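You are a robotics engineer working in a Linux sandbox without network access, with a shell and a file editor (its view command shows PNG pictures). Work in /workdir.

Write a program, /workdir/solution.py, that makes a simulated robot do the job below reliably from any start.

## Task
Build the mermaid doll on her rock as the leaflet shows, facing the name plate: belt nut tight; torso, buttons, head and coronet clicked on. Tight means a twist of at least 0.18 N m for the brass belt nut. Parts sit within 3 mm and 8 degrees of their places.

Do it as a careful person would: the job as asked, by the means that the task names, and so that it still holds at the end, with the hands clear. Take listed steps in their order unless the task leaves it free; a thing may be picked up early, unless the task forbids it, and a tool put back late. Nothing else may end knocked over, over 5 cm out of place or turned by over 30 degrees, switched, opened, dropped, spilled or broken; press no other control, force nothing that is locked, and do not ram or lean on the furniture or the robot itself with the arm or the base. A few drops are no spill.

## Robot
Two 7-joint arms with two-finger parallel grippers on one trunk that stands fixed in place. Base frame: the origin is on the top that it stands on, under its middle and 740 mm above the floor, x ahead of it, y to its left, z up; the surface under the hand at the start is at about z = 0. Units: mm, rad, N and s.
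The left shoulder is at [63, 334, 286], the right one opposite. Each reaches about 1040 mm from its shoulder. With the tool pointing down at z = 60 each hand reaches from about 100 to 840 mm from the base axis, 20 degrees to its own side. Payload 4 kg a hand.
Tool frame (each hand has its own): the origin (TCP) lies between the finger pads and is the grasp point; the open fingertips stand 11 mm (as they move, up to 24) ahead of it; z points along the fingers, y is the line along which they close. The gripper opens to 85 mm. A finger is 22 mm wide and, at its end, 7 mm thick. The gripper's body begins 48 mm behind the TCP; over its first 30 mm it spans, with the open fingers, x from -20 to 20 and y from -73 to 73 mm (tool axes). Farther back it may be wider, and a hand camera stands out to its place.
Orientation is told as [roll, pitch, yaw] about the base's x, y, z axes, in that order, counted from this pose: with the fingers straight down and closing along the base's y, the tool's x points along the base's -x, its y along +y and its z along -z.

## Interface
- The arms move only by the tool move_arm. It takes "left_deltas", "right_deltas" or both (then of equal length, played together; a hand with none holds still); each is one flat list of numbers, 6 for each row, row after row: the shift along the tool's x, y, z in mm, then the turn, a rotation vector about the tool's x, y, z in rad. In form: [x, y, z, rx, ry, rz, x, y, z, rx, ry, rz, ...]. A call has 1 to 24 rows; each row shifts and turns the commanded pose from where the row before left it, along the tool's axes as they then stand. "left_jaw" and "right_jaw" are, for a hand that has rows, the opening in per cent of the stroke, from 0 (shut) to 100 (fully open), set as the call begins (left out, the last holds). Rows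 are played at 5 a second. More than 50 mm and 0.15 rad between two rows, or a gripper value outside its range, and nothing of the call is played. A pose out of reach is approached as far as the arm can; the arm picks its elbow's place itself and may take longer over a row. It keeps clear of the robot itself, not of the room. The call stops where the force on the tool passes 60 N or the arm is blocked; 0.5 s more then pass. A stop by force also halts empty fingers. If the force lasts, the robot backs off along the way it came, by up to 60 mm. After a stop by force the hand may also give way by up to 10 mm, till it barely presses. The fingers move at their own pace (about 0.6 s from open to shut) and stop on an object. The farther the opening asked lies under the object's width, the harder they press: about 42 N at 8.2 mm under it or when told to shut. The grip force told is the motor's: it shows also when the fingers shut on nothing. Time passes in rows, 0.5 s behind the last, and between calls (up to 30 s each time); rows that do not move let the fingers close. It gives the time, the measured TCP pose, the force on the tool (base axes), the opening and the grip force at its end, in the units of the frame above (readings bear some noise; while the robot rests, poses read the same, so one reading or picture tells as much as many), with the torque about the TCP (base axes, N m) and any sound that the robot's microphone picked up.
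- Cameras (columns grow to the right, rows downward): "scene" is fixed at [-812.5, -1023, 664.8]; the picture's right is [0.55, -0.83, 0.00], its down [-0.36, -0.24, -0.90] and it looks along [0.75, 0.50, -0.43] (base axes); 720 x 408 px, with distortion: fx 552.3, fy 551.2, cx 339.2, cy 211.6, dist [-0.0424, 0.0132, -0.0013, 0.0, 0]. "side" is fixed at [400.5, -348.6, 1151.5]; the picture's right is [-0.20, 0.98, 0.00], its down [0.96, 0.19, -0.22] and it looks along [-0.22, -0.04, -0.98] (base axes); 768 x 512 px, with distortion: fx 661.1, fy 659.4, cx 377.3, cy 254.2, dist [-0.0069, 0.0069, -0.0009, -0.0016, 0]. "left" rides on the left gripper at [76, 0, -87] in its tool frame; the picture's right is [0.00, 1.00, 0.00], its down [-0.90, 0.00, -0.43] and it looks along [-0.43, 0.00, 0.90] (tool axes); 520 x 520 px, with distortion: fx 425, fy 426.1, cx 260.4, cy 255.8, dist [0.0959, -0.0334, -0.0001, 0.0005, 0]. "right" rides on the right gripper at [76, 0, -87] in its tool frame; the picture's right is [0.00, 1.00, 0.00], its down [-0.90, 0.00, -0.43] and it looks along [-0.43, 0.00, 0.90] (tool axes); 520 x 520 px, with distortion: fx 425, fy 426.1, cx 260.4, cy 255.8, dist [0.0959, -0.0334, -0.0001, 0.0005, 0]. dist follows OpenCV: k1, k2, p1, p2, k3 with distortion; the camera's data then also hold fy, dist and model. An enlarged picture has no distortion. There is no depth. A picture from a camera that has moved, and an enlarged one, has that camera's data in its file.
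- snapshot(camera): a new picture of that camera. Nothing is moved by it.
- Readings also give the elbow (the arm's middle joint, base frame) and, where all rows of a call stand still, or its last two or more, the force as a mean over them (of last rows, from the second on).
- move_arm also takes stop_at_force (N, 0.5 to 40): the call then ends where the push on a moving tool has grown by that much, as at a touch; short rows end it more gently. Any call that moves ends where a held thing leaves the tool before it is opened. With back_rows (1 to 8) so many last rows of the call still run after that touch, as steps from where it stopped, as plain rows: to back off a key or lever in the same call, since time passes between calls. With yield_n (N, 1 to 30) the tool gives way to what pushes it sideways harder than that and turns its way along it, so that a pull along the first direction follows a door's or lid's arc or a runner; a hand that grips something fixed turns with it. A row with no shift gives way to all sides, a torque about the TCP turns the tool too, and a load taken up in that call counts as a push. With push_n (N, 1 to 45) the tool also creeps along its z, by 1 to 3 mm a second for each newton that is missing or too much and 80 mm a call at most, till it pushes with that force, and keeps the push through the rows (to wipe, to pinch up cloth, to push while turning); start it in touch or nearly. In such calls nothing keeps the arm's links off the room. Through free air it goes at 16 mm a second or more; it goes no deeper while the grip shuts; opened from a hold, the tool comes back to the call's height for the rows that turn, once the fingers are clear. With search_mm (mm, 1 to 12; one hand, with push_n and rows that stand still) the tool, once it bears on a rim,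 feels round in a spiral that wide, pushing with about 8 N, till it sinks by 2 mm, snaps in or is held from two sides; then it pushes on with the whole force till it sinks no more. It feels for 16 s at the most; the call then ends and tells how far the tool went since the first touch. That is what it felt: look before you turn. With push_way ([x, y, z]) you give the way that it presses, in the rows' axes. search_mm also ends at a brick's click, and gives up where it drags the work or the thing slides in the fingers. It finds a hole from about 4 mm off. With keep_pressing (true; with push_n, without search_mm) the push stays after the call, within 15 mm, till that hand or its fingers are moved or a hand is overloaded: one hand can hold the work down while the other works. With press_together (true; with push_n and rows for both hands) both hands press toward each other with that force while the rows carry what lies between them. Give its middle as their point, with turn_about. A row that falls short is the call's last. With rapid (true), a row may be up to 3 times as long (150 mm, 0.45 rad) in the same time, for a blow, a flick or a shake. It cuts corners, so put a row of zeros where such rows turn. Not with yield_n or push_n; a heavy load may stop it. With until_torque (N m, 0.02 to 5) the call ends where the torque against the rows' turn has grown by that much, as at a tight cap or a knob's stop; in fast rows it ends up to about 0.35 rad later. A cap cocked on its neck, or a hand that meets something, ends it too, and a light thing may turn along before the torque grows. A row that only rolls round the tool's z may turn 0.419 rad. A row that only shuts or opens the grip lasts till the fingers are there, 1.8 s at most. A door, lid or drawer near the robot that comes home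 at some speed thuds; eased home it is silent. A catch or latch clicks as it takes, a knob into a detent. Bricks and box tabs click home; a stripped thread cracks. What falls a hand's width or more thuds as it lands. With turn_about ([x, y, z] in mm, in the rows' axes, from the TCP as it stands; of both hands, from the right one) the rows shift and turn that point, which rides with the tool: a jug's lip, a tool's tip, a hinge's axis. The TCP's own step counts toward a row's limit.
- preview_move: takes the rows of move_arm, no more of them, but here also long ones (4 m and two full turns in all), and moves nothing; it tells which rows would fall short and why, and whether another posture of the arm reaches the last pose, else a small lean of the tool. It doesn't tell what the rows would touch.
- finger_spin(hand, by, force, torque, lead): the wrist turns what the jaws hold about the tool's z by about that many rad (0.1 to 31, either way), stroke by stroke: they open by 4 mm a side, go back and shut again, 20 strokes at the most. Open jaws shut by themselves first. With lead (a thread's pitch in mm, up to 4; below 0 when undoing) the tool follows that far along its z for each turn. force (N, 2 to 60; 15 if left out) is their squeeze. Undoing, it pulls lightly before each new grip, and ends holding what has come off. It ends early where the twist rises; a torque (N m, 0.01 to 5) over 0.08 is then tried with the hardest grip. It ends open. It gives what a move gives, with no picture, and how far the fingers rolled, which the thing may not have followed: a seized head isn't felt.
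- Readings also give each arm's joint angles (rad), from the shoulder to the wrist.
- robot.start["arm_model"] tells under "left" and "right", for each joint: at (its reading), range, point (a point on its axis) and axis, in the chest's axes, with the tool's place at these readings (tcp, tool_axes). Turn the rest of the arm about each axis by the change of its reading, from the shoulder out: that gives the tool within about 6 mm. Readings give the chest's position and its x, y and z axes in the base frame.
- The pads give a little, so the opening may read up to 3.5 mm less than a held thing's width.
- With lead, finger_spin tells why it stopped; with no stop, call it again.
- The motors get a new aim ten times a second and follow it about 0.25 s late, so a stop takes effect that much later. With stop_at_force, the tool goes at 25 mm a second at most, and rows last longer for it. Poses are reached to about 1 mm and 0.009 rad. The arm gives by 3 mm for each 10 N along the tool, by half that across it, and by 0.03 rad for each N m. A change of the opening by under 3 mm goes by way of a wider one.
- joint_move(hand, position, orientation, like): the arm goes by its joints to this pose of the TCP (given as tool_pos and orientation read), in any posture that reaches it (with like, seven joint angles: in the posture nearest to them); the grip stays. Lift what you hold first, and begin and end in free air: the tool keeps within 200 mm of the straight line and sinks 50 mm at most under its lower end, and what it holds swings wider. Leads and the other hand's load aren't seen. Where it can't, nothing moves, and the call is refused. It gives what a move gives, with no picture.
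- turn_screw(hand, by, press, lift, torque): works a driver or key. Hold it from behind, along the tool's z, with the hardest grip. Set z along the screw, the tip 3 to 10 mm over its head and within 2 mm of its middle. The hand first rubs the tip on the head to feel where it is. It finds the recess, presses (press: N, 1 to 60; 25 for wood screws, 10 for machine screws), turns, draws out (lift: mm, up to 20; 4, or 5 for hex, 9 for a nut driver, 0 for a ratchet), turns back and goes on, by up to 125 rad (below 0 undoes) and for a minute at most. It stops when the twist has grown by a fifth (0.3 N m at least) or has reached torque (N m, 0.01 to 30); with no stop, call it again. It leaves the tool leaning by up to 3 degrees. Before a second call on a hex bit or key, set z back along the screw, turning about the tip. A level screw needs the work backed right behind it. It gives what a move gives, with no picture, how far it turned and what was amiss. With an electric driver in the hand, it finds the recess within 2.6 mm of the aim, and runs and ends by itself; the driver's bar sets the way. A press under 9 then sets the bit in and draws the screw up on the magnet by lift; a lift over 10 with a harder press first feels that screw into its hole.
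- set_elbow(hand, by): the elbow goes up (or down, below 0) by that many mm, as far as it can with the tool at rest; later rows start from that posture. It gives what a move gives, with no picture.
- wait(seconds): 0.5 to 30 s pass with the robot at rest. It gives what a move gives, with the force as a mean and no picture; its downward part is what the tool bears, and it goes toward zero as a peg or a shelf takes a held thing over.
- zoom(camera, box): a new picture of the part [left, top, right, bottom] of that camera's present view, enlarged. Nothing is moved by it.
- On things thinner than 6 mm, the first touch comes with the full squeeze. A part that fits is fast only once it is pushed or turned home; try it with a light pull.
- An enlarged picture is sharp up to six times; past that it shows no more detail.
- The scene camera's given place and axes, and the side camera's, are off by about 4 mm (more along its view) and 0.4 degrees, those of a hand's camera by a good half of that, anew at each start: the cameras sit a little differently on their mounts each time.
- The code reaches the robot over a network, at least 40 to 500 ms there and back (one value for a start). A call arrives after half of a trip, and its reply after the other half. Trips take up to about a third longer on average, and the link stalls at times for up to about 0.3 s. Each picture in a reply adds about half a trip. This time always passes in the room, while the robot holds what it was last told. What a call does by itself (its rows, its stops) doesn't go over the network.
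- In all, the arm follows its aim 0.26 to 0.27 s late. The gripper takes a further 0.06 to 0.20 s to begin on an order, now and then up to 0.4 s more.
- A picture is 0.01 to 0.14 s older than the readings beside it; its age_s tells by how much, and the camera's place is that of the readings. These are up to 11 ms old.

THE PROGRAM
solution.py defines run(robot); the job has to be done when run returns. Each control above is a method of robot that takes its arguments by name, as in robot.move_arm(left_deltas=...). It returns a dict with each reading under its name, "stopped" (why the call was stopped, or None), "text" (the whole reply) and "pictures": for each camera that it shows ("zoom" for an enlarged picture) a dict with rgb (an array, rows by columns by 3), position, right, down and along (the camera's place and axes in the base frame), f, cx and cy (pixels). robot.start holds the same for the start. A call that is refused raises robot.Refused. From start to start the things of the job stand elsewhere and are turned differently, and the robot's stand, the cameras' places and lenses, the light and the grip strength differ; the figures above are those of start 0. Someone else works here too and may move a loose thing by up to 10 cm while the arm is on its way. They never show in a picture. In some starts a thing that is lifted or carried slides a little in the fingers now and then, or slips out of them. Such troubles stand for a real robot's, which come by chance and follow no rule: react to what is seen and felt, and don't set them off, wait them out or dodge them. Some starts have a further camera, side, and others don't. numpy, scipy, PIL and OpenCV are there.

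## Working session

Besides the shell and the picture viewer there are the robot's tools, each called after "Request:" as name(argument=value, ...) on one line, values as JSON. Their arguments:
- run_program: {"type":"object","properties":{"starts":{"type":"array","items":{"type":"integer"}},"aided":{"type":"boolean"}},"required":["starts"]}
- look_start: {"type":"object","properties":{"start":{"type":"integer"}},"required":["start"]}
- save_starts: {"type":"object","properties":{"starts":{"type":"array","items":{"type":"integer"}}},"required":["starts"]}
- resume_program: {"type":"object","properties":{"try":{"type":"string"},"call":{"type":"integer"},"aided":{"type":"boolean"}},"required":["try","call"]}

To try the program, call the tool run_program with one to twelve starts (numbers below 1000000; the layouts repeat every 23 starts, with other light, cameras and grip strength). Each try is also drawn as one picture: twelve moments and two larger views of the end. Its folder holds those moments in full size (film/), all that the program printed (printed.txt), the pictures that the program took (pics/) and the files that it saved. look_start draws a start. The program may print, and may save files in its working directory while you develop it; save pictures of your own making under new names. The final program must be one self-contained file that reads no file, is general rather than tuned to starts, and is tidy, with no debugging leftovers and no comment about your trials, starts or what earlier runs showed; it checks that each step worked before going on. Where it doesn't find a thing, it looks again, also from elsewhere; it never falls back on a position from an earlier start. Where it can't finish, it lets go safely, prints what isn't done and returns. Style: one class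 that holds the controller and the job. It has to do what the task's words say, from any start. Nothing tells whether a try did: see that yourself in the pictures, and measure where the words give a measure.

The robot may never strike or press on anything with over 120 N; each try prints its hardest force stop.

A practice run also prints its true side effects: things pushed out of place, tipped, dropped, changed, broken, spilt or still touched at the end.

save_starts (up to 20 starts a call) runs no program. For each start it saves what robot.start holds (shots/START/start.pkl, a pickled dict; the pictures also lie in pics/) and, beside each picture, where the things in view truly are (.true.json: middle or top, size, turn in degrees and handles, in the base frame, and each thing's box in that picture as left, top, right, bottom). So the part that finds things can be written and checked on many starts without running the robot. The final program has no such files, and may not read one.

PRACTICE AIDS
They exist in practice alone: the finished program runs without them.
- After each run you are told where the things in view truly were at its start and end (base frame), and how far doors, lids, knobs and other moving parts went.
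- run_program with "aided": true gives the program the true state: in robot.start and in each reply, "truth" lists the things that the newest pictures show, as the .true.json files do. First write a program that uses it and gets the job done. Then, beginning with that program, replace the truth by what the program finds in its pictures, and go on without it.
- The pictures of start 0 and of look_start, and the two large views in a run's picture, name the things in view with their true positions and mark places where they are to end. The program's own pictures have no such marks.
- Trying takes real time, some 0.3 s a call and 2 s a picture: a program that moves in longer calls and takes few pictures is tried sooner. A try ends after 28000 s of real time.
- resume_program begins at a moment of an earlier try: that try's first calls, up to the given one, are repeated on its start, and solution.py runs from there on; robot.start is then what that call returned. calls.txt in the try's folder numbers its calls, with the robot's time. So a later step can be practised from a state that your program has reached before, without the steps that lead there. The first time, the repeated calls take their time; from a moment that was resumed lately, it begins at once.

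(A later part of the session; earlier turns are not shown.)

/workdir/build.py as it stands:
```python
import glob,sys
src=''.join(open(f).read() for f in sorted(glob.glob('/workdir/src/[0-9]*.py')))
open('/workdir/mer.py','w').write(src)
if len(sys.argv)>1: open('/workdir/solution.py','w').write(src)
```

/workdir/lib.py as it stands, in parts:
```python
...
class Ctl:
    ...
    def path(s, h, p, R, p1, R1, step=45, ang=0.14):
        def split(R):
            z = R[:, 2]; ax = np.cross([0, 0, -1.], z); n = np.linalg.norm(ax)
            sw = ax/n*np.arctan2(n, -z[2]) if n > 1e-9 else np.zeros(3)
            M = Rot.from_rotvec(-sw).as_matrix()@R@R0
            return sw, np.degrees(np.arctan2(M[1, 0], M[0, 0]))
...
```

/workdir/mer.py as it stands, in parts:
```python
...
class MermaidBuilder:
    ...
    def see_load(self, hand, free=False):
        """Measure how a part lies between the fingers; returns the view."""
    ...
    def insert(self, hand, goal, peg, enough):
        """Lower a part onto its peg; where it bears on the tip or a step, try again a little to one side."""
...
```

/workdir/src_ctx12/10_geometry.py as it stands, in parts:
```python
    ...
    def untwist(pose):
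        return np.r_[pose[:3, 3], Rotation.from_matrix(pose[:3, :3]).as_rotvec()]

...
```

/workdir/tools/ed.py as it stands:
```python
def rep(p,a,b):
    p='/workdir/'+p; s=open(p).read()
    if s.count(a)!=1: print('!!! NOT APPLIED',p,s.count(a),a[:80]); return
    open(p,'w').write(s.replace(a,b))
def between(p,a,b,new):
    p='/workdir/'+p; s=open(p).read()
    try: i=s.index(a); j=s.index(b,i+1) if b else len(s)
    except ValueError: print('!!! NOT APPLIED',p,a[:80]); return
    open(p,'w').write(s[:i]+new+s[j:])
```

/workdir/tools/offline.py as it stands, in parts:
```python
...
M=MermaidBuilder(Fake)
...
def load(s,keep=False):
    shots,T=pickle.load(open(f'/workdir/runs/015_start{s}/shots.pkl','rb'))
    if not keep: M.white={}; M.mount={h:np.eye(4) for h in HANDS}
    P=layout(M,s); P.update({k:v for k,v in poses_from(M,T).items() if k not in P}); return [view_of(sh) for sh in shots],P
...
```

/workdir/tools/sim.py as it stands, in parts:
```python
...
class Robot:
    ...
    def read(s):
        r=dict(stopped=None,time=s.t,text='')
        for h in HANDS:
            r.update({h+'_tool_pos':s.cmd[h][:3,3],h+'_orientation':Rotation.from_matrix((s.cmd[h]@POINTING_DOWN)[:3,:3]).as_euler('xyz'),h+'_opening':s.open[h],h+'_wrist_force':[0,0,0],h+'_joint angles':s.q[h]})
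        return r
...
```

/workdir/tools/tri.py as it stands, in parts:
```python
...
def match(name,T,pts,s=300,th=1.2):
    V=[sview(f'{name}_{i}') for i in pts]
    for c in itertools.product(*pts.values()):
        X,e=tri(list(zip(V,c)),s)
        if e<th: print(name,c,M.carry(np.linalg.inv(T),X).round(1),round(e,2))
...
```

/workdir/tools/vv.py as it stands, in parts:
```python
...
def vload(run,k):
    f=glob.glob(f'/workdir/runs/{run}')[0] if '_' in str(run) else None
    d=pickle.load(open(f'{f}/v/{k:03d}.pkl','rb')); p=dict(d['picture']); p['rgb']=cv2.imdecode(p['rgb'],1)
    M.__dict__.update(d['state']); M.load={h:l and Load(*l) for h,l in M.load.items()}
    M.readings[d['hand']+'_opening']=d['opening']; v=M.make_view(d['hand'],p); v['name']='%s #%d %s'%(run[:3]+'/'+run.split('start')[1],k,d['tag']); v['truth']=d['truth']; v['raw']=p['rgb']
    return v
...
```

```bash
cd /workdir/tools; cat > /tmp/sl.py <<'E'
import sys; sys.path.insert(0,'/workdir/tools')
from vv import *
for run,k in [('030_start5',118),('026_start2',52),('028_start467',180),('028_start475',153),('030_start8',53),('028_start464',118),('028_start464',156)]:
    v=vload(run,k); M.close_up=lambda *a:v; M.slipped=False; old=M.load[v['side']].pose
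    try: M.see_load(v['side']); r='ok'
    except Setback as e: r=e
    e=M.untwist(np.linalg.inv(old)@M.load[v['side']].pose); print(run,k,r,e[:3].round(1),np.degrees(e[3:]).round())
E
python3 /tmp/sl.py; cat ../src/02_colours.py ../src/10_geometry.py | head -150
```

```text
030_start5 118 the fin has swung round in the fingers [ 0.5  2.1 -2. ] [38. -9. -1.]
026_start2 52 ok [-0.7  0.1  0.1] [-0.  1. -1.]
028_start467 180 ok [ 0.1 -0.1  0. ] [ 0.  0. -0.]
028_start475 153 ok [-0.  -0.5 -1.5] [1. 3. 9.]
030_start8 53 ok [ 0.1 -0.   0. ] [ 0.  0. -0.]
028_start464 118 ok [ 0.  -0.2  5.5] [-1. -0. -0.]
028_start464 156 ok [0.2 0.1 0.7] [ 1. -4. -8.]
# Hue (degrees) and strength against the table's colour, and the spreads across and along the hue.
COLOURS = {
    "red": (32, 0.41, 0.04, 0.08), "weed": (141, 0.30, 0.04, 0.07), "orange": (53, 0.33, 0.03, 0.06),
    "brass": (70, 0.31, 0.03, 0.07), "teal": (-143, 0.30, 0.05, 0.06), "purple": (-70, 0.24, 0.045, 0.055),
    "yellow": (77, 0.32, 0.03, 0.06), "white": (-106, 0.0, 0.02, 0.03), "pink": (-27, 0.14, 0.05, 0.035),
    "green": (146, 0.21, 0.035, 0.045), "blue": (-108, 0.34, 0.045, 0.07), "button": (46, 0.37, 0.03, 0.06),
    "wood": (60, 0.14, 0.02, 0.03), "silver": (-104, 0.02, 0.025, 0.04), "skin": (-108, 0.095, 0.025, 0.03),
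    "yarn": (37, 0.60, 0.05, 0.11), "stone": (-110, 0.04, 0.03, 0.04), "gold": (70, 0.31, 0.03, 0.07),
    "iris": (-154, 0.23, 0.05, 0.08), "lips": (26, 0.28, 0.05, 0.11), "rouge": (12, 0.11, 0.04, 0.04),
    "chrome": (60, 0.02, 0.025, 0.07),
}

# Colours that stand out by being lighter or darker than what is behind them.
LIGHTER, DARKER = ("white", "silver", "brass", "gold", "chrome"), ("stone", "brass", "gold", "chrome")
# How far a ribbed or toothed rim strays from the smooth outline.
ROUGHNESS = {"yellow": 0.9, "white": 0.35, "stone": 1.5, "yarn": 0.5}
    # ------------------------------------------------------------------ geometry

    @staticmethod
    def frame(x=0.0, y=0.0, z=0.0, yaw=0.0, pitch=0.0, roll=0.0):
        """A 4 x 4 pose from a place (mm) and turns (degrees)."""
        (ca, cb, cc), (sa, sb, sc) = (of(np.radians([yaw, pitch, roll])) for of in (np.cos, np.sin))
        return np.array([[ca * cb, ca * sb * sc - sa * cc, ca * sb * cc + sa * sc, x],
                         [sa * cb, sa * sb * sc + ca * cc, sa * sb * cc - ca * sc, y],
                         [-sb, cb * sc, cb * cc, z], [0, 0, 0, 1]])

    @staticmethod
    def twist(step):
        """A 4 x 4 pose from a shift and a rotation vector."""
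        pose = np.eye(4)
        pose[:3, :3] = Rotation.from_rotvec(step[3:]).as_matrix()
        pose[:3, 3] = step[:3]
        return pose

    @staticmethod
    def untwist(pose):
        return np.r_[pose[:3, 3], Rotation.from_matrix(pose[:3, :3]).as_rotvec()]

    @staticmethod
    def carry(pose, points):
        return np.asarray(points, float) @ pose[:3, :3].T + pose[:3, 3]

    @staticmethod
    def shifted(pose, by):
        pose = pose.copy()
        pose[:3, 3] += by
        return pose

    @staticmethod
    def yaw_of(pose):
        return float(np.degrees(np.arctan2(pose[1, 0] - pose[0, 1], pose[0, 0] + pose[1, 1])))

    @staticmethod
    def lean_of(pose):
        return float(np.degrees(np.arccos(np.clip(pose[2, 2], -1, 1))))

    @staticmethod
    def wrap(angle, period=360.0):
        return (angle + period / 2) % period - period / 2

    @classmethod
    def solid(cls, kind, *size):
        """The corner points of the convex pieces that one entry of a shape stands for."""
        if kind == "lathe":
            x, y, depth, profile = size
            radius, height = np.reshape(profile, (-1, 2)).T
            turn = np.linspace(0, 2 * np.pi, 40 if radius.max() > 6 else 16, endpoint=False)
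            return [np.stack([x + np.outer(radius, np.cos(turn)), y + depth * np.outer(radius, np.sin(turn)),
                              np.outer(height, turn * 0 + 1)], -1).reshape(-1, 3)]
        if kind == "skirt":
            hems, pieces = np.reshape(size[1], (-1, 3)), []
            for ribs in np.linspace(hems[:-1], hems[1:], 4, axis=1):
                pieces.append(np.vstack([cls.carry(cls.frame(yaw=turn), [
                    (out, 0, z) for out, z in np.reshape([*size[0], radius, hem, radius - 4, hem], (-1, 2))])
                    for turn, radius, hem in ribs]))
            return pieces
        if kind == "box":
            return [np.array(list(itertools.product(size[0:2], size[2:4], size[4:6])), float)]
        if kind == "prism":
            rim = np.reshape(size[2], (-1, 2))
            return [np.vstack([np.c_[rim, np.full(len(rim), z)] for z in size[:2]])]
        if kind == "egg":
            return [cls.carry(cls.frame(*size[:3], size[6]), BALL * size[3:6])]
        if kind == "tube":
            balls = [node[:3] + BALL[::3] * node[3] for node in np.reshape(size[0], (-1, 4))]
            return [np.vstack(pair) for pair in zip(balls, balls[1:])] or balls
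        if kind == "blades":
            turn = np.linspace(0, 2 * np.pi, 12, endpoint=False)
            rings = np.array([[np.c_[out * np.cos(way) + a * np.cos(turn), out * np.sin(way) + b * np.sin(turn),
                                     foot + share / 100 * length + 0 * turn]
                               for share, out, a, b in np.reshape(size[1], (-1, 4))]
                              for way, foot, length in np.reshape(size[0], (-1, 3)) * [np.pi / 180, 1, 1]])
            return list(np.concatenate([rings[:, :-1], rings[:, 1:]], 2).reshape(-1, 24, 3))
        if kind == "round":
            count = size[0]
            return [cls.carry(cls.frame(yaw=360 * k / count), piece)
                    for k in range(count) for piece in cls.solid(*size[1:])]
        sides = {"mirror": (1, -1), "flip": (-1,)}[kind]
        return [piece * [side, 1, 1] for side in sides for piece in cls.solid(*size)]

    @classmethod
    def shape(cls, entries):
        """Convex pieces with their colours, bounding planes and bounding spheres."""
        pieces = []
        for colour, *entry in entries:
            for points in cls.solid(*entry):
                middle = (points.min(0) + points.max(0)) / 2
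                pieces.append(dict(colour=colour, points=points, middle=middle,
                                   radius=np.linalg.norm(points - middle, axis=1).max(),
                                   planes=np.unique(ConvexHull(points).equations.round(4), axis=0)))
        return pieces

    @staticmethod
    def cloud(pieces):
        """Points about 3 mm apart on a shape's surface, and sparser on broad pieces."""
        found = []
        for piece in pieces:
            points = piece["points"]
            pitch = 3.0 if np.median(np.ptp(points, axis=0)) < 80 else 8.0
            corners = points[ConvexHull(points).simplices]
            count = int(np.ceil(np.linalg.norm(corners - np.roll(corners, 1, 1), axis=-1).max() / pitch))
            shares = np.array([(a, b, count - a - b) for a in range(count + 1) for b in range(count + 1 - a)]) / count
            dense = np.vstack([points, np.einsum("sk,tkd->tsd", shares, corners).reshape(-1, 3)])
            found.append(dense[np.unique(np.round(dense / pitch), axis=0, return_index=True)[1]])
        return np.vstack(found)


    def merged(self, origin, poses):
        """One shape, in the frame of origin, from things at these poses."""
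        pieces = []
        for name, pose in poses.items():
            local = np.linalg.inv(origin) @ pose
            pieces += [dict(piece, points=self.carry(local, piece["points"]), middle=self.carry(local, piece["middle"]),
                            planes=piece["planes"] @ np.linalg.inv(local)) for piece in self.shapes[name]]
        return pieces
```

```bash
cd /workdir/tools; python3 - <<'E'
from ed import rep
rep('src/10_geometry.py','''        return np.vstack(found)


    def merged''','''        return np.vstack(found)

    def merged''')
E
cd ..; python3 build.py x; cp -r src src_ctx13; cp solution.py tidy_031.py; python3 - <<'E'
import ast,re
s=open('/workdir/solution.py').read(); t=ast.parse(s)
names=[n.name for n in ast.walk(t) if isinstance(n,ast.FunctionDef)]
print('unused:',[n for n in names if len(re.findall(r'\b'+n+r'\b',s))<2])
print('const:',[n for n in set(re.findall(r'\b[A-Z][A-Z_]{2,}\b',s)) if len(re.findall(r'\b'+n+r'\b',s))<2])
L=s.split('\n'); print(len(L),[i for i in range(2,len(L)) if L[i].startswith('    ') and not L[i-1] and not L[i-2]],[i for i,l in enumerate(L) if l!=l.rstrip()],[ (i,L[i][:30]) for i in range(1,len(L)) if re.match(r'    (def |# ---|@)',L[i]) and L[i-1] and not L[i-1].strip().startswith('@')])
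E
```

```text
unused: ['__init__']
const: ['MORPH_BLACKHAT', 'INTER_CUBIC', 'TCP', 'BORDER_CONSTANT']
2091 [] [] [(225, '    # ------------------------'), (343, '    # ------------------------'), (659, '    # ------------------------')]
```

Request:
run_program(starts=[690,693,698,699,701,703,704,705,706,709,710,711])

```text
start 690: the program ran to its end; ended at 1343 s after 659 calls; force stops 0; side effects: none; picture: runs/031_start690/film.png
truly, at the start (base frame, mm): display rock middle [208.0, -464.0, 88.0], turned -99.0 degrees; pink tail fin middle [206.0, -297.0, 6.0], turned -99.0 degrees; purple tail section middle [238.0, -188.0, 12.0], turned -75.0 degrees; blue tail section middle [381.0, -300.0, 12.0], turned -99.0 degrees; teal tail section middle [340.0, -219.0, 12.0], turned -98.0 degrees; green tail section middle [300.0, -302.0, 12.0], turned -99.0 degrees; yellow hip frill middle [427.0, -226.0, 5.0], turned -125.0 degrees; right doll arm middle [253.0, -692.0, 53.0], turned -107.0 degrees; left doll arm middle [232.0, -761.0, 53.0], turned -106.0 degrees; pearl necklace middle [87.0, -696.0, 12.0], turned -107.0 degrees; red yarn wig middle [156.0, -772.0, 47.0], turned -107.0 degrees; red coral middle [114.0, -249.0, 31.0], turned -80.0 degrees; felt seaweed middle [140.0, -105.0, 35.0], turned -85.0 degrees; orange starfish middle [152.0, -180.0, 7.0], turned -114.0 degrees; white sea urchin middle [435.0, -131.0, 10.0], turned -110.0 degrees; brass belt nut middle [354.0, -135.0, 6.0], turned -104.0 degrees
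truly, at the end (base frame, mm): display rock middle [209.0, -465.0, 88.0], turned -99.0 degrees; pink tail fin middle [181.0, -461.0, 34.0], turned -99.0 degrees; purple tail section middle [209.0, -465.0, 52.0], turned -108.0 degrees; blue tail section middle [209.0, -465.0, 76.0], turned -134.0 degrees; teal tail section middle [209.0, -465.0, 100.0], turned -125.0 degrees; green tail section middle [209.0, -465.0, 124.0], turned -124.0 degrees; yellow hip frill middle [209.0, -465.0, 141.0], turned -120.0 degrees; right doll arm middle [196.0, -427.0, 181.0], turned -99.0 degrees; left doll arm middle [185.0, -496.0, 181.0], turned -99.0 degrees; pearl necklace middle [209.0, -465.0, 219.0], turned -129.0 degrees; red yarn wig middle [210.0, -465.0, 243.0], turned -98.0 degrees; red coral middle [242.0, -398.0, 59.0], turned -99.0 degrees; felt seaweed middle [219.0, -540.0, 63.0], turned -100.0 degrees; orange starfish middle [189.0, -391.0, 35.0], turned -171.0 degrees; white sea urchin middle [168.0, -529.0, 38.0], turned -89.0 degrees; brass belt nut middle [209.0, -465.0, 152.0], turned -164.0 degrees
Setback: the teal tail section is not where it was.
The mermaid is built.

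start 693: the program ran to its end; ended at 1331 s after 585 calls; force stops 0; side effects: none; picture: runs/031_start693/film.png
truly, at the start (base frame, mm): display rock middle [279.0, 101.0, 88.0], turned -99.0 degrees; pink tail fin middle [150.0, 257.0, 6.0], turned -112.0 degrees; purple tail section middle [184.0, 441.0, 12.0], turned -90.0 degrees; blue tail section middle [447.0, 247.0, 12.0], turned -92.0 degrees; teal tail section middle [394.0, 346.0, 12.0], turned -99.0 degrees; green tail section middle [371.0, 264.0, 12.0], turned -99.0 degrees; yellow hip frill middle [538.0, 348.0, 5.0], turned -84.0 degrees; right doll arm middle [259.0, -127.0, 53.0], turned -125.0 degrees; left doll arm middle [217.0, -186.0, 53.0], turned -125.0 degrees; pearl necklace middle [101.0, -78.0, 12.0], turned -125.0 degrees; red yarn wig middle [142.0, -172.0, 47.0], turned -125.0 degrees; red coral middle [320.0, 357.0, 31.0], turned -99.0 degrees; felt seaweed middle [290.0, 430.0, 35.0], turned -106.0 degrees; orange starfish middle [214.0, 361.0, 7.0], turned -70.0 degrees; white sea urchin middle [491.0, 442.0, 10.0], turned -131.0 degrees; brass belt nut middle [416.0, 424.0, 6.0], turned -99.0 degrees
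truly, at the end (base frame, mm): display rock middle [279.0, 101.0, 88.0], turned -99.0 degrees; pink tail fin middle [252.0, 105.0, 34.0], turned -98.0 degrees; purple tail section middle [279.0, 101.0, 52.0], turned -100.0 degrees; blue tail section middle [279.0, 102.0, 76.0], turned -87.0 degrees; teal tail section middle [279.0, 101.0, 100.0], turned -103.0 degrees; green tail section middle [280.0, 102.0, 124.0], turned -93.0 degrees; yellow hip frill middle [279.0, 101.0, 141.0], turned -78.0 degrees; right doll arm middle [267.0, 139.0, 181.0], turned -99.0 degrees; left doll arm middle [256.0, 69.0, 181.0], turned -98.0 degrees; pearl necklace middle [279.0, 101.0, 219.0], turned 170.0 degrees; red yarn wig middle [282.0, 101.0, 243.0], turned -96.0 degrees; red coral middle [312.0, 168.0, 59.0], turned -99.0 degrees; felt seaweed middle [289.0, 25.0, 63.0], turned -99.0 degrees; orange starfish middle [262.0, 174.0, 35.0], turned -26.0 degrees; white sea urchin middle [238.0, 36.0, 38.0], turned -95.0 degrees; brass belt nut middle [279.0, 101.0, 152.0], turned -107.0 degrees
The mermaid is built.

start 698: the program ran to its end; ended at 1460 s after 697 calls; force stops 0; side effects: none; picture: runs/031_start698/film.png
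truly, at the start (base frame, mm): display rock middle [208.0, -464.0, 88.0], turned -99.0 degrees; pink tail fin middle [230.0, -268.0, 6.0], turned -135.0 degrees; purple tail section middle [266.0, -156.0, 12.0], turned -114.0 degrees; blue tail section middle [381.0, -300.0, 12.0], turned -99.0 degrees; teal tail section middle [352.0, -184.0, 12.0], turned -87.0 degrees; green tail section middle [301.0, -301.0, 12.0], turned -111.0 degrees; yellow hip frill middle [429.0, -228.0, 5.0], turned -90.0 degrees; right doll arm middle [272.0, -719.0, 53.0], turned -119.0 degrees; left doll arm middle [236.0, -782.0, 53.0], turned -119.0 degrees; pearl necklace middle [110.0, -686.0, 12.0], turned -119.0 degrees; red yarn wig middle [160.0, -775.0, 47.0], turned -119.0 degrees; red coral middle [103.0, -242.0, 31.0], turned -73.0 degrees; felt seaweed middle [26.0, -125.0, 35.0], turned -69.0 degrees; orange starfish middle [185.0, -199.0, 7.0], turned -99.0 degrees; white sea urchin middle [483.0, -157.0, 10.0], turned -101.0 degrees; brass belt nut middle [376.0, -110.0, 6.0], turned -114.0 degrees
truly, at the end (base frame, mm): display rock middle [209.0, -464.0, 88.0], turned -99.0 degrees; pink tail fin middle [181.0, -459.0, 34.0], turned -100.0 degrees; purple tail section middle [208.0, -464.0, 52.0], turned -138.0 degrees; blue tail section middle [208.0, -465.0, 76.0], turned -148.0 degrees; teal tail section middle [209.0, -464.0, 100.0], turned -127.0 degrees; green tail section middle [209.0, -464.0, 124.0], turned -121.0 degrees; yellow hip frill middle [209.0, -464.0, 141.0], turned -112.0 degrees; right doll arm middle [196.0, -427.0, 181.0], turned -98.0 degrees; left doll arm middle [185.0, -496.0, 181.0], turned -98.0 degrees; pearl necklace middle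 [208.0, -465.0, 219.0], turned -129.0 degrees; red yarn wig middle [211.0, -464.0, 243.0], turned -98.0 degrees; red coral middle [241.0, -398.0, 59.0], turned -98.0 degrees; felt seaweed middle [219.0, -540.0, 63.0], turned -96.0 degrees; orange starfish middle [188.0, -391.0, 35.0], turned -171.0 degrees; white sea urchin middle [168.0, -529.0, 38.0], turned -49.0 degrees; brass belt nut middle [209.0, -464.0, 152.0], turned -116.0 degrees
Setback: the right arm does not go down on its peg.
The mermaid is built.

start 699: the program ran to its end; ended at 1378 s after 651 calls; force stops 0; side effects: none; picture: runs/031_start699/film.png
truly, at the start (base frame, mm): display rock middle [279.0, 101.0, 88.0], turned -99.0 degrees; pink tail fin middle [214.0, 275.0, 6.0], turned -82.0 degrees; purple tail section middle [171.0, 456.0, 12.0], turned -106.0 degrees; blue tail section middle [452.0, 266.0, 12.0], turned -99.0 degrees; teal tail section middle [394.0, 346.0, 12.0], turned -99.0 degrees; green tail section middle [371.0, 264.0, 12.0], turned -99.0 degrees; yellow hip frill middle [496.0, 336.0, 5.0], turned -101.0 degrees; right doll arm middle [364.0, -137.0, 53.0], turned -102.0 degrees; left doll arm middle [348.0, -208.0, 53.0], turned -102.0 degrees; pearl necklace middle [199.0, -153.0, 12.0], turned -102.0 degrees; red yarn wig middle [273.0, -224.0, 47.0], turned -102.0 degrees; red coral middle [320.0, 357.0, 31.0], turned -99.0 degrees; felt seaweed middle [327.0, 421.0, 35.0], turned -120.0 degrees; orange starfish middle [151.0, 361.0, 7.0], turned -113.0 degrees; white sea urchin middle [569.0, 393.0, 10.0], turned -104.0 degrees; brass belt nut middle [416.0, 424.0, 6.0], turned -99.0 degrees
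truly, at the end (base frame, mm): display rock middle [279.0, 101.0, 88.0], turned -99.0 degrees; pink tail fin middle [252.0, 106.0, 34.0], turned -99.0 degrees; purple tail section middle [279.0, 101.0, 52.0], turned -115.0 degrees; blue tail section middle [279.0, 101.0, 76.0], turned -87.0 degrees; teal tail section middle [279.0, 101.0, 100.0], turned -93.0 degrees; green tail section middle [279.0, 101.0, 124.0], turned -94.0 degrees; yellow hip frill middle [279.0, 101.0, 141.0], turned -96.0 degrees; right doll arm middle [267.0, 139.0, 181.0], turned -99.0 degrees; left doll arm middle [256.0, 69.0, 181.0], turned -99.0 degrees; pearl necklace middle [279.0, 101.0, 219.0], turned -130.0 degrees; red yarn wig middle [282.0, 101.0, 243.0], turned -99.0 degrees; red coral middle [312.0, 168.0, 59.0], turned -99.0 degrees; felt seaweed middle [289.0, 26.0, 63.0], turned -100.0 degrees; orange starfish middle [260.0, 174.0, 35.0], turned -99.0 degrees; white sea urchin middle [239.0, 37.0, 38.0], turned 144.0 degrees; brass belt nut middle [279.0, 101.0, 152.0], turned -104.0 degrees
Setback: the urchin is not where it was.
The mermaid is built.

start 701: the program ran to its end; ended at 1402 s after 683 calls; force stops 0; side effects: none; picture: runs/031_start701/film.png
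truly, at the start (base frame, mm): display rock middle [279.0, 101.0, 88.0], turned -99.0 degrees; pink tail fin middle [219.0, 232.0, 6.0], turned -89.0 degrees; purple tail section middle [335.0, 433.0, 12.0], turned -131.0 degrees; blue tail section middle [452.0, 266.0, 12.0], turned -99.0 degrees; teal tail section middle [394.0, 346.0, 12.0], turned -99.0 degrees; green tail section middle [371.0, 264.0, 12.0], turned -99.0 degrees; yellow hip frill middle [446.0, 348.0, 5.0], turned -130.0 degrees; right doll arm middle [277.0, -124.0, 53.0], turned -115.0 degrees; left doll arm middle [247.0, -190.0, 53.0], turned -114.0 degrees; pearl necklace middle [113.0, -105.0, 12.0], turned -115.0 degrees; red yarn wig middle [170.0, -190.0, 47.0], turned -115.0 degrees; red coral middle [199.0, 341.0, 31.0], turned -115.0 degrees; felt seaweed middle [191.0, 406.0, 35.0], turned -136.0 degrees; orange starfish middle [283.0, 373.0, 7.0], turned -81.0 degrees; white sea urchin middle [528.0, 401.0, 10.0], turned -64.0 degrees; brass belt nut middle [416.0, 424.0, 6.0], turned -99.0 degrees
truly, at the end (base frame, mm): display rock middle [279.0, 101.0, 88.0], turned -99.0 degrees; pink tail fin middle [252.0, 107.0, 34.0], turned -102.0 degrees; purple tail section middle [279.0, 101.0, 52.0], turned -124.0 degrees; blue tail section middle [280.0, 101.0, 76.0], turned -90.0 degrees; teal tail section middle [279.0, 101.0, 100.0], turned -91.0 degrees; green tail section middle [279.0, 101.0, 124.0], turned -93.0 degrees; yellow hip frill middle [280.0, 101.0, 141.0], turned -125.0 degrees; right doll arm middle [267.0, 139.0, 181.0], turned -100.0 degrees; left doll arm middle [256.0, 69.0, 181.0], turned -99.0 degrees; pearl necklace middle [280.0, 101.0, 219.0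], turned -129.0 degrees; red yarn wig middle [281.0, 101.0, 243.0], turned -98.0 degrees; red coral middle [312.0, 168.0, 59.0], turned -99.0 degrees; felt seaweed middle [289.0, 26.0, 63.0], turned -100.0 degrees; orange starfish middle [259.0, 174.0, 35.0], turned -171.0 degrees; white sea urchin middle [238.0, 37.0, 38.0], turned -104.0 degrees; brass belt nut middle [279.0, 101.0, 152.0], turned -97.0 degrees
Setback: the green tail section is not where it was.
Setback: a move was stopped: stopped (left hand): the held thing left the tool; the commanded pose is now the measured one.
The mermaid is built.

start 703: the program ran to its end; ended at 1613 s after 675 calls; force stops 0; side effects: none; picture: runs/031_start703/film.png
truly, at the start (base frame, mm): display rock middle [279.0, 101.0, 88.0], turned -99.0 degrees; pink tail fin middle [207.0, 273.0, 6.0], turned -111.0 degrees; purple tail section middle [226.0, 476.0, 12.0], turned -97.0 degrees; blue tail section middle [452.0, 266.0, 12.0], turned -99.0 degrees; teal tail section middle [394.0, 346.0, 12.0], turned -99.0 degrees; green tail section middle [371.0, 264.0, 12.0], turned -99.0 degrees; yellow hip frill middle [494.0, 332.0, 5.0], turned -87.0 degrees; right doll arm middle [347.0, -118.0, 53.0], turned -103.0 degrees; left doll arm middle [331.0, -189.0, 53.0], turned -103.0 degrees; pearl necklace middle [182.0, -133.0, 12.0], turned -103.0 degrees; red yarn wig middle [255.0, -204.0, 47.0], turned -103.0 degrees; red coral middle [171.0, 366.0, 31.0], turned -123.0 degrees; felt seaweed middle [324.0, 395.0, 35.0], turned -114.0 degrees; orange starfish middle [266.0, 350.0, 7.0], turned -122.0 degrees; white sea urchin middle [568.0, 399.0, 10.0], turned -121.0 degrees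; brass belt nut middle [416.0, 423.0, 6.0], turned -105.0 degrees
truly, at the end (base frame, mm): display rock middle [279.0, 101.0, 88.0], turned -99.0 degrees; pink tail fin middle [252.0, 105.0, 34.0], turned -98.0 degrees; purple tail section middle [280.0, 101.0, 52.0], turned -75.0 degrees; blue tail section middle [279.0, 102.0, 76.0], turned -67.0 degrees; teal tail section middle [279.0, 101.0, 100.0], turned -94.0 degrees; green tail section middle [279.0, 101.0, 124.0], turned -94.0 degrees; yellow hip frill middle [280.0, 101.0, 141.0], turned -81.0 degrees; right doll arm middle [267.0, 139.0, 181.0], turned -100.0 degrees; left doll arm middle [256.0, 70.0, 181.0], turned -99.0 degrees; pearl necklace middle [280.0, 100.0, 219.0], turned -129.0 degrees; red yarn wig middle [282.0, 101.0, 243.0], turned -97.0 degrees; red coral middle [312.0, 168.0, 59.0], turned -98.0 degrees; felt seaweed middle [290.0, 26.0, 63.0], turned -100.0 degrees; orange starfish middle [259.0, 175.0, 35.0], turned -171.0 degrees; white sea urchin middle [239.0, 37.0, 38.0], turned -128.0 degrees; brass belt nut middle [279.0, 101.0, 152.0], turned -118.0 degrees
Setback: the urchin is not where it was.
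Setback: a move was stopped: stopped in row 11 (left hand): the held thing left the tool; the commanded pose is now the measured one.
The mermaid is built.

start 704: the program ran to its end; ended at 1444 s after 605 calls; force stops 0; side effects: none; picture: runs/031_start704/film.png
truly, at the start (base frame, mm): display rock middle [279.0, 101.0, 88.0], turned -99.0 degrees; pink tail fin middle [145.0, 233.0, 6.0], turned -95.0 degrees; purple tail section middle [201.0, 421.0, 12.0], turned -82.0 degrees; blue tail section middle [452.0, 266.0, 12.0], turned -99.0 degrees; teal tail section middle [394.0, 346.0, 12.0], turned -99.0 degrees; green tail section middle [371.0, 264.0, 12.0], turned -99.0 degrees; yellow hip frill middle [451.0, 363.0, 5.0], turned -136.0 degrees; right doll arm middle [326.0, -114.0, 53.0], turned -108.0 degrees; left doll arm middle [303.0, -182.0, 53.0], turned -108.0 degrees; pearl necklace middle [161.0, -113.0, 12.0], turned -108.0 degrees; red yarn wig middle [227.0, -190.0, 47.0], turned -108.0 degrees; red coral middle [184.0, 342.0, 31.0], turned -95.0 degrees; felt seaweed middle [315.0, 443.0, 35.0], turned -81.0 degrees; orange starfish middle [276.0, 371.0, 7.0], turned -117.0 degrees; white sea urchin middle [562.0, 422.0, 10.0], turned -97.0 degrees; brass belt nut middle [416.0, 424.0, 6.0], turned -99.0 degrees
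truly, at the end (base frame, mm): display rock middle [279.0, 101.0, 88.0], turned -99.0 degrees; pink tail fin middle [251.0, 105.0, 34.0], turned -99.0 degrees; purple tail section middle [279.0, 101.0, 52.0], turned -74.0 degrees; blue tail section middle [279.0, 101.0, 76.0], turned -86.0 degrees; teal tail section middle [279.0, 101.0, 100.0], turned -94.0 degrees; green tail section middle [279.0, 100.0, 124.0], turned -94.0 degrees; yellow hip frill middle [280.0, 101.0, 141.0], turned -132.0 degrees; right doll arm middle [267.0, 139.0, 181.0], turned -100.0 degrees; left doll arm middle [256.0, 69.0, 181.0], turned -98.0 degrees; pearl necklace middle [279.0, 101.0, 219.0], turned -130.0 degrees; red yarn wig middle [281.0, 100.0, 243.0], turned -100.0 degrees; red coral middle [312.0, 167.0, 59.0], turned -98.0 degrees; felt seaweed middle [289.0, 26.0, 63.0], turned -100.0 degrees; orange starfish middle [260.0, 173.0, 35.0], turned -99.0 degrees; white sea urchin middle [238.0, 37.0, 38.0], turned -151.0 degrees; brass belt nut middle [279.0, 101.0, 152.0], turned -109.0 degrees
The mermaid is built.

start 705: the program ran to its end; ended at 1175 s after 584 calls; force stops 0; side effects: none; picture: runs/031_start705/film.png
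truly, at the start (base frame, mm): display rock middle [279.0, 101.0, 88.0], turned -99.0 degrees; pink tail fin middle [153.0, 271.0, 6.0], turned -138.0 degrees; purple tail section middle [293.0, 356.0, 12.0], turned -111.0 degrees; blue tail section middle [452.0, 266.0, 12.0], turned -99.0 degrees; teal tail section middle [394.0, 346.0, 12.0], turned -99.0 degrees; green tail section middle [371.0, 264.0, 12.0], turned -99.0 degrees; yellow hip frill middle [497.0, 356.0, 5.0], turned -123.0 degrees; right doll arm middle [335.0, -106.0, 53.0], turned -108.0 degrees; left doll arm middle [313.0, -175.0, 53.0], turned -108.0 degrees; pearl necklace middle [169.0, -107.0, 12.0], turned -108.0 degrees; red yarn wig middle [236.0, -184.0, 47.0], turned -108.0 degrees; red coral middle [190.0, 383.0, 31.0], turned -110.0 degrees; felt seaweed middle [298.0, 439.0, 35.0], turned -135.0 degrees; orange starfish middle [234.0, 320.0, 7.0], turned -84.0 degrees; white sea urchin middle [547.0, 419.0, 10.0], turned -71.0 degrees; brass belt nut middle [416.0, 424.0, 6.0], turned -99.0 degrees
truly, at the end (base frame, mm): display rock middle [279.0, 101.0, 88.0], turned -99.0 degrees; pink tail fin middle [251.0, 105.0, 34.0], turned -99.0 degrees; purple tail section middle [279.0, 101.0, 52.0], turned -117.0 degrees; blue tail section middle [279.0, 100.0, 76.0], turned -103.0 degrees; teal tail section middle [279.0, 100.0, 100.0], turned -93.0 degrees; green tail section middle [280.0, 101.0, 124.0], turned -93.0 degrees; yellow hip frill middle [279.0, 100.0, 141.0], turned -118.0 degrees; right doll arm middle [267.0, 139.0, 181.0], turned -100.0 degrees; left doll arm middle [256.0, 69.0, 181.0], turned -99.0 degrees; pearl necklace middle [280.0, 101.0, 219.0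], turned -130.0 degrees; red yarn wig middle [282.0, 100.0, 243.0], turned -99.0 degrees; red coral middle [312.0, 167.0, 59.0], turned -98.0 degrees; felt seaweed middle [290.0, 26.0, 63.0], turned -99.0 degrees; orange starfish middle [260.0, 173.0, 35.0], turned -99.0 degrees; white sea urchin middle [239.0, 36.0, 38.0], turned -123.0 degrees; brass belt nut middle [279.0, 101.0, 152.0], turned -107.0 degrees
The mermaid is built.

start 706: the program ran to its end; ended at 1567 s after 670 calls; force stops 0; side effects: none; picture: runs/031_start706/film.png
truly, at the start (base frame, mm): display rock middle [279.0, 101.0, 88.0], turned -99.0 degrees; pink tail fin middle [222.0, 273.0, 6.0], turned -90.0 degrees; purple tail section middle [336.0, 431.0, 12.0], turned -99.0 degrees; blue tail section middle [452.0, 266.0, 12.0], turned -99.0 degrees; teal tail section middle [399.0, 339.0, 12.0], turned -121.0 degrees; green tail section middle [385.0, 250.0, 12.0], turned -104.0 degrees; yellow hip frill middle [508.0, 341.0, 5.0], turned -91.0 degrees; right doll arm middle [301.0, -135.0, 53.0], turned -120.0 degrees; left doll arm middle [264.0, -197.0, 53.0], turned -120.0 degrees; pearl necklace middle [139.0, -99.0, 12.0], turned -120.0 degrees; red yarn wig middle [188.0, -189.0, 47.0], turned -120.0 degrees; red coral middle [319.0, 357.0, 31.0], turned -99.0 degrees; felt seaweed middle [270.0, 422.0, 35.0], turned -127.0 degrees; orange starfish middle [177.0, 382.0, 7.0], turned -115.0 degrees; white sea urchin middle [563.0, 392.0, 10.0], turned -126.0 degrees; brass belt nut middle [416.0, 424.0, 6.0], turned -99.0 degrees
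truly, at the end (base frame, mm): display rock middle [279.0, 101.0, 88.0], turned -99.0 degrees; pink tail fin middle [251.0, 105.0, 34.0], turned -99.0 degrees; purple tail section middle [280.0, 101.0, 52.0], turned -85.0 degrees; blue tail section middle [279.0, 102.0, 76.0], turned -100.0 degrees; teal tail section middle [279.0, 101.0, 100.0], turned -118.0 degrees; green tail section middle [279.0, 101.0, 124.0], turned -98.0 degrees; yellow hip frill middle [279.0, 101.0, 141.0], turned -85.0 degrees; right doll arm middle [267.0, 139.0, 181.0], turned -100.0 degrees; left doll arm middle [256.0, 69.0, 181.0], turned -98.0 degrees; pearl necklace middle [280.0, 101.0, 219.0], turned -130.0 degrees; red yarn wig middle [281.0, 102.0, 243.0], turned -99.0 degrees; red coral middle [312.0, 167.0, 59.0], turned -98.0 degrees; felt seaweed middle [290.0, 25.0, 63.0], turned -99.0 degrees; orange starfish middle [261.0, 174.0, 35.0], turned -99.0 degrees; white sea urchin middle [239.0, 36.0, 38.0], turned -165.0 degrees; brass belt nut middle [279.0, 101.0, 152.0], turned -110.0 degrees
Setback: the fingers did not shut on the starfish.
Setback: a move was stopped: stopped in row 1 (right hand): the held thing left the tool; the commanded pose is now the measured one.
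The mermaid is built.

start 709: the program ran to its end; ended at 1419 s after 650 calls; force stops 0; side effects: none; picture: runs/031_start709/film.png
truly, at the start (base frame, mm): display rock middle [279.0, 101.0, 88.0], turned -99.0 degrees; pink tail fin middle [238.0, 263.0, 6.0], turned -91.0 degrees; purple tail section middle [348.0, 412.0, 12.0], turned -87.0 degrees; blue tail section middle [452.0, 266.0, 12.0], turned -99.0 degrees; teal tail section middle [371.0, 327.0, 12.0], turned -117.0 degrees; green tail section middle [403.0, 233.0, 12.0], turned -115.0 degrees; yellow hip frill middle [487.0, 347.0, 5.0], turned -108.0 degrees; right doll arm middle [367.0, -145.0, 53.0], turned -104.0 degrees; left doll arm middle [349.0, -215.0, 53.0], turned -104.0 degrees; pearl necklace middle [202.0, -157.0, 12.0], turned -104.0 degrees; red yarn wig middle [273.0, -229.0, 47.0], turned -104.0 degrees; red coral middle [168.0, 358.0, 31.0], turned -63.0 degrees; felt seaweed middle [189.0, 426.0, 35.0], turned -91.0 degrees; orange starfish middle [288.0, 367.0, 7.0], turned -86.0 degrees; white sea urchin middle [552.0, 396.0, 10.0], turned -128.0 degrees; brass belt nut middle [430.0, 436.0, 6.0], turned -109.0 degrees
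truly, at the end (base frame, mm): display rock middle [279.0, 101.0, 88.0], turned -99.0 degrees; pink tail fin middle [252.0, 105.0, 34.0], turned -99.0 degrees; purple tail section middle [279.0, 101.0, 52.0], turned -79.0 degrees; blue tail section middle [280.0, 101.0, 76.0], turned -90.0 degrees; teal tail section middle [280.0, 101.0, 100.0], turned -115.0 degrees; green tail section middle [280.0, 101.0, 124.0], turned -109.0 degrees; yellow hip frill middle [279.0, 102.0, 141.0], turned -102.0 degrees; right doll arm middle [267.0, 139.0, 181.0], turned -99.0 degrees; left doll arm middle [256.0, 69.0, 181.0], turned -97.0 degrees; pearl necklace middle [279.0, 102.0, 219.0], turned -129.0 degrees; red yarn wig middle [282.0, 101.0, 243.0], turned -98.0 degrees; red coral middle [312.0, 168.0, 59.0], turned -97.0 degrees; felt seaweed middle [290.0, 26.0, 63.0], turned -99.0 degrees; orange starfish middle [262.0, 175.0, 35.0], turned -26.0 degrees; white sea urchin middle [239.0, 36.0, 38.0], turned -168.0 degrees; brass belt nut middle [279.0, 101.0, 152.0], turned -113.0 degrees
Setback: the seaweed can't be fitted with this grip.
Setback: the teal tail section is not where it was.
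The mermaid is built.

start 710: the program ran to its end; ended at 1301 s after 632 calls; force stops 0; side effects: none; picture: runs/031_start710/film.png
truly, at the start (base frame, mm): display rock middle [208.0, -464.0, 88.0], turned -99.0 degrees; pink tail fin middle [229.0, -317.0, 6.0], turned -108.0 degrees; purple tail section middle [241.0, -155.0, 12.0], turned -111.0 degrees; blue tail section middle [381.0, -300.0, 12.0], turned -99.0 degrees; teal tail section middle [323.0, -219.0, 12.0], turned -99.0 degrees; green tail section middle [300.0, -302.0, 12.0], turned -99.0 degrees; yellow hip frill middle [420.0, -236.0, 5.0], turned -109.0 degrees; right doll arm middle [235.0, -698.0, 53.0], turned -99.0 degrees; left doll arm middle [223.0, -769.0, 53.0], turned -99.0 degrees; pearl necklace middle [71.0, -724.0, 12.0], turned -99.0 degrees; red yarn wig middle [149.0, -790.0, 47.0], turned -99.0 degrees; red coral middle [108.0, -183.0, 31.0], turned -69.0 degrees; felt seaweed middle [138.0, -137.0, 35.0], turned -112.0 degrees; orange starfish middle [193.0, -211.0, 7.0], turned -79.0 degrees; white sea urchin middle [471.0, -175.0, 10.0], turned -74.0 degrees; brass belt nut middle [345.0, -142.0, 6.0], turned -99.0 degrees
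truly, at the end (base frame, mm): display rock middle [208.0, -465.0, 88.0], turned -99.0 degrees; pink tail fin middle [181.0, -460.0, 34.0], turned -99.0 degrees; purple tail section middle [209.0, -465.0, 52.0], turned -137.0 degrees; blue tail section middle [208.0, -465.0, 76.0], turned -137.0 degrees; teal tail section middle [209.0, -464.0, 100.0], turned -151.0 degrees; green tail section middle [208.0, -464.0, 124.0], turned -124.0 degrees; yellow hip frill middle [208.0, -464.0, 141.0], turned -103.0 degrees; right doll arm middle [196.0, -427.0, 181.0], turned -100.0 degrees; left doll arm middle [185.0, -496.0, 181.0], turned -99.0 degrees; pearl necklace middle [208.0, -465.0, 219.0], turned -128.0 degrees; red yarn wig middle [211.0, -464.0, 243.0], turned -98.0 degrees; red coral middle [241.0, -398.0, 59.0], turned -98.0 degrees; felt seaweed middle [219.0, -541.0, 63.0], turned -96.0 degrees; orange starfish middle [188.0, -391.0, 35.0], turned -171.0 degrees; white sea urchin middle [168.0, -529.0, 38.0], turned -38.0 degrees; brass belt nut middle [208.0, -465.0, 152.0], turned -102.0 degrees
The mermaid is built.

start 711: the program ran to its end; ended at 1352 s after 604 calls; force stops 0; side effects: none; picture: runs/031_start711/film.png
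truly, at the start (base frame, mm): display rock middle [279.0, 101.0, 88.0], turned -99.0 degrees; pink tail fin middle [204.0, 229.0, 6.0], turned -71.0 degrees; purple tail section middle [337.0, 431.0, 12.0], turned -99.0 degrees; blue tail section middle [452.0, 266.0, 12.0], turned -99.0 degrees; teal tail section middle [394.0, 346.0, 12.0], turned -99.0 degrees; green tail section middle [371.0, 264.0, 12.0], turned -99.0 degrees; yellow hip frill middle [475.0, 346.0, 5.0], turned -72.0 degrees; right doll arm middle [337.0, -128.0, 53.0], turned -114.0 degrees; left doll arm middle [308.0, -194.0, 53.0], turned -113.0 degrees; pearl necklace middle [173.0, -112.0, 12.0], turned -113.0 degrees; red yarn wig middle [232.0, -195.0, 47.0], turned -113.0 degrees; red coral middle [320.0, 357.0, 31.0], turned -99.0 degrees; felt seaweed middle [225.0, 444.0, 35.0], turned -65.0 degrees; orange starfish middle [199.0, 362.0, 7.0], turned -112.0 degrees; white sea urchin middle [484.0, 454.0, 10.0], turned -94.0 degrees; brass belt nut middle [416.0, 424.0, 6.0], turned -99.0 degrees
truly, at the end (base frame, mm): display rock middle [279.0, 101.0, 88.0], turned -99.0 degrees; pink tail fin middle [252.0, 105.0, 34.0], turned -98.0 degrees; purple tail section middle [279.0, 101.0, 52.0], turned -88.0 degrees; blue tail section middle [280.0, 101.0, 76.0], turned -89.0 degrees; teal tail section middle [279.0, 102.0, 100.0], turned -94.0 degrees; green tail section middle [279.0, 101.0, 124.0], turned -95.0 degrees; yellow hip frill middle [279.0, 101.0, 141.0], turned -67.0 degrees; right doll arm middle [267.0, 139.0, 181.0], turned -99.0 degrees; left doll arm middle [256.0, 69.0, 181.0], turned -98.0 degrees; pearl necklace middle [279.0, 101.0, 219.0], turned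 -130.0 degrees; red yarn wig middle [282.0, 101.0, 243.0], turned -98.0 degrees; red coral middle [311.0, 168.0, 59.0], turned -98.0 degrees; felt seaweed middle [290.0, 26.0, 63.0], turned -98.0 degrees; orange starfish middle [261.0, 173.0, 35.0], turned -100.0 degrees; white sea urchin middle [239.0, 37.0, 38.0], turned -148.0 degrees; brass belt nut middle [279.0, 101.0, 152.0], turned -107.0 degrees
The mermaid is built.
```

```bash
cd /workdir; ls runs/031_start690 runs/031_start690/film; ls runs/031_start690/pics | tail -4; python3 - <<'E'
import glob,cv2,numpy as np
ims=[]
for d in sorted(glob.glob('/workdir/runs/031_start*')):
    fs=sorted(glob.glob(d+'/pics/*.png')); im=cv2.resize(cv2.imread(fs[-2]),(390,390)); cv2.putText(im,d[-3:]+' '+fs[-2].split('/')[-1],(4,16),0,0.55,(0,255,255),1); ims.append(im)
cv2.imwrite('/tmp/g.png',np.vstack([np.hstack(ims[i:i+4]) for i in (0,4,8)]))
E
```

```text
runs/031_start690:
calls.txt
film
film.png
pics
printed.txt
solution.py

runs/031_start690/film:
00_0s.png
01_47s.png
02_91s.png
03_142s.png
04_206s.png
05_289s.png
06_404s.png
07_563s.png
08_829s.png
09_1007s.png
10_1181s.png
11_1343s.png
713_zoom.json
713_zoom.png
714_zoom.json
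714_zoom.png
```

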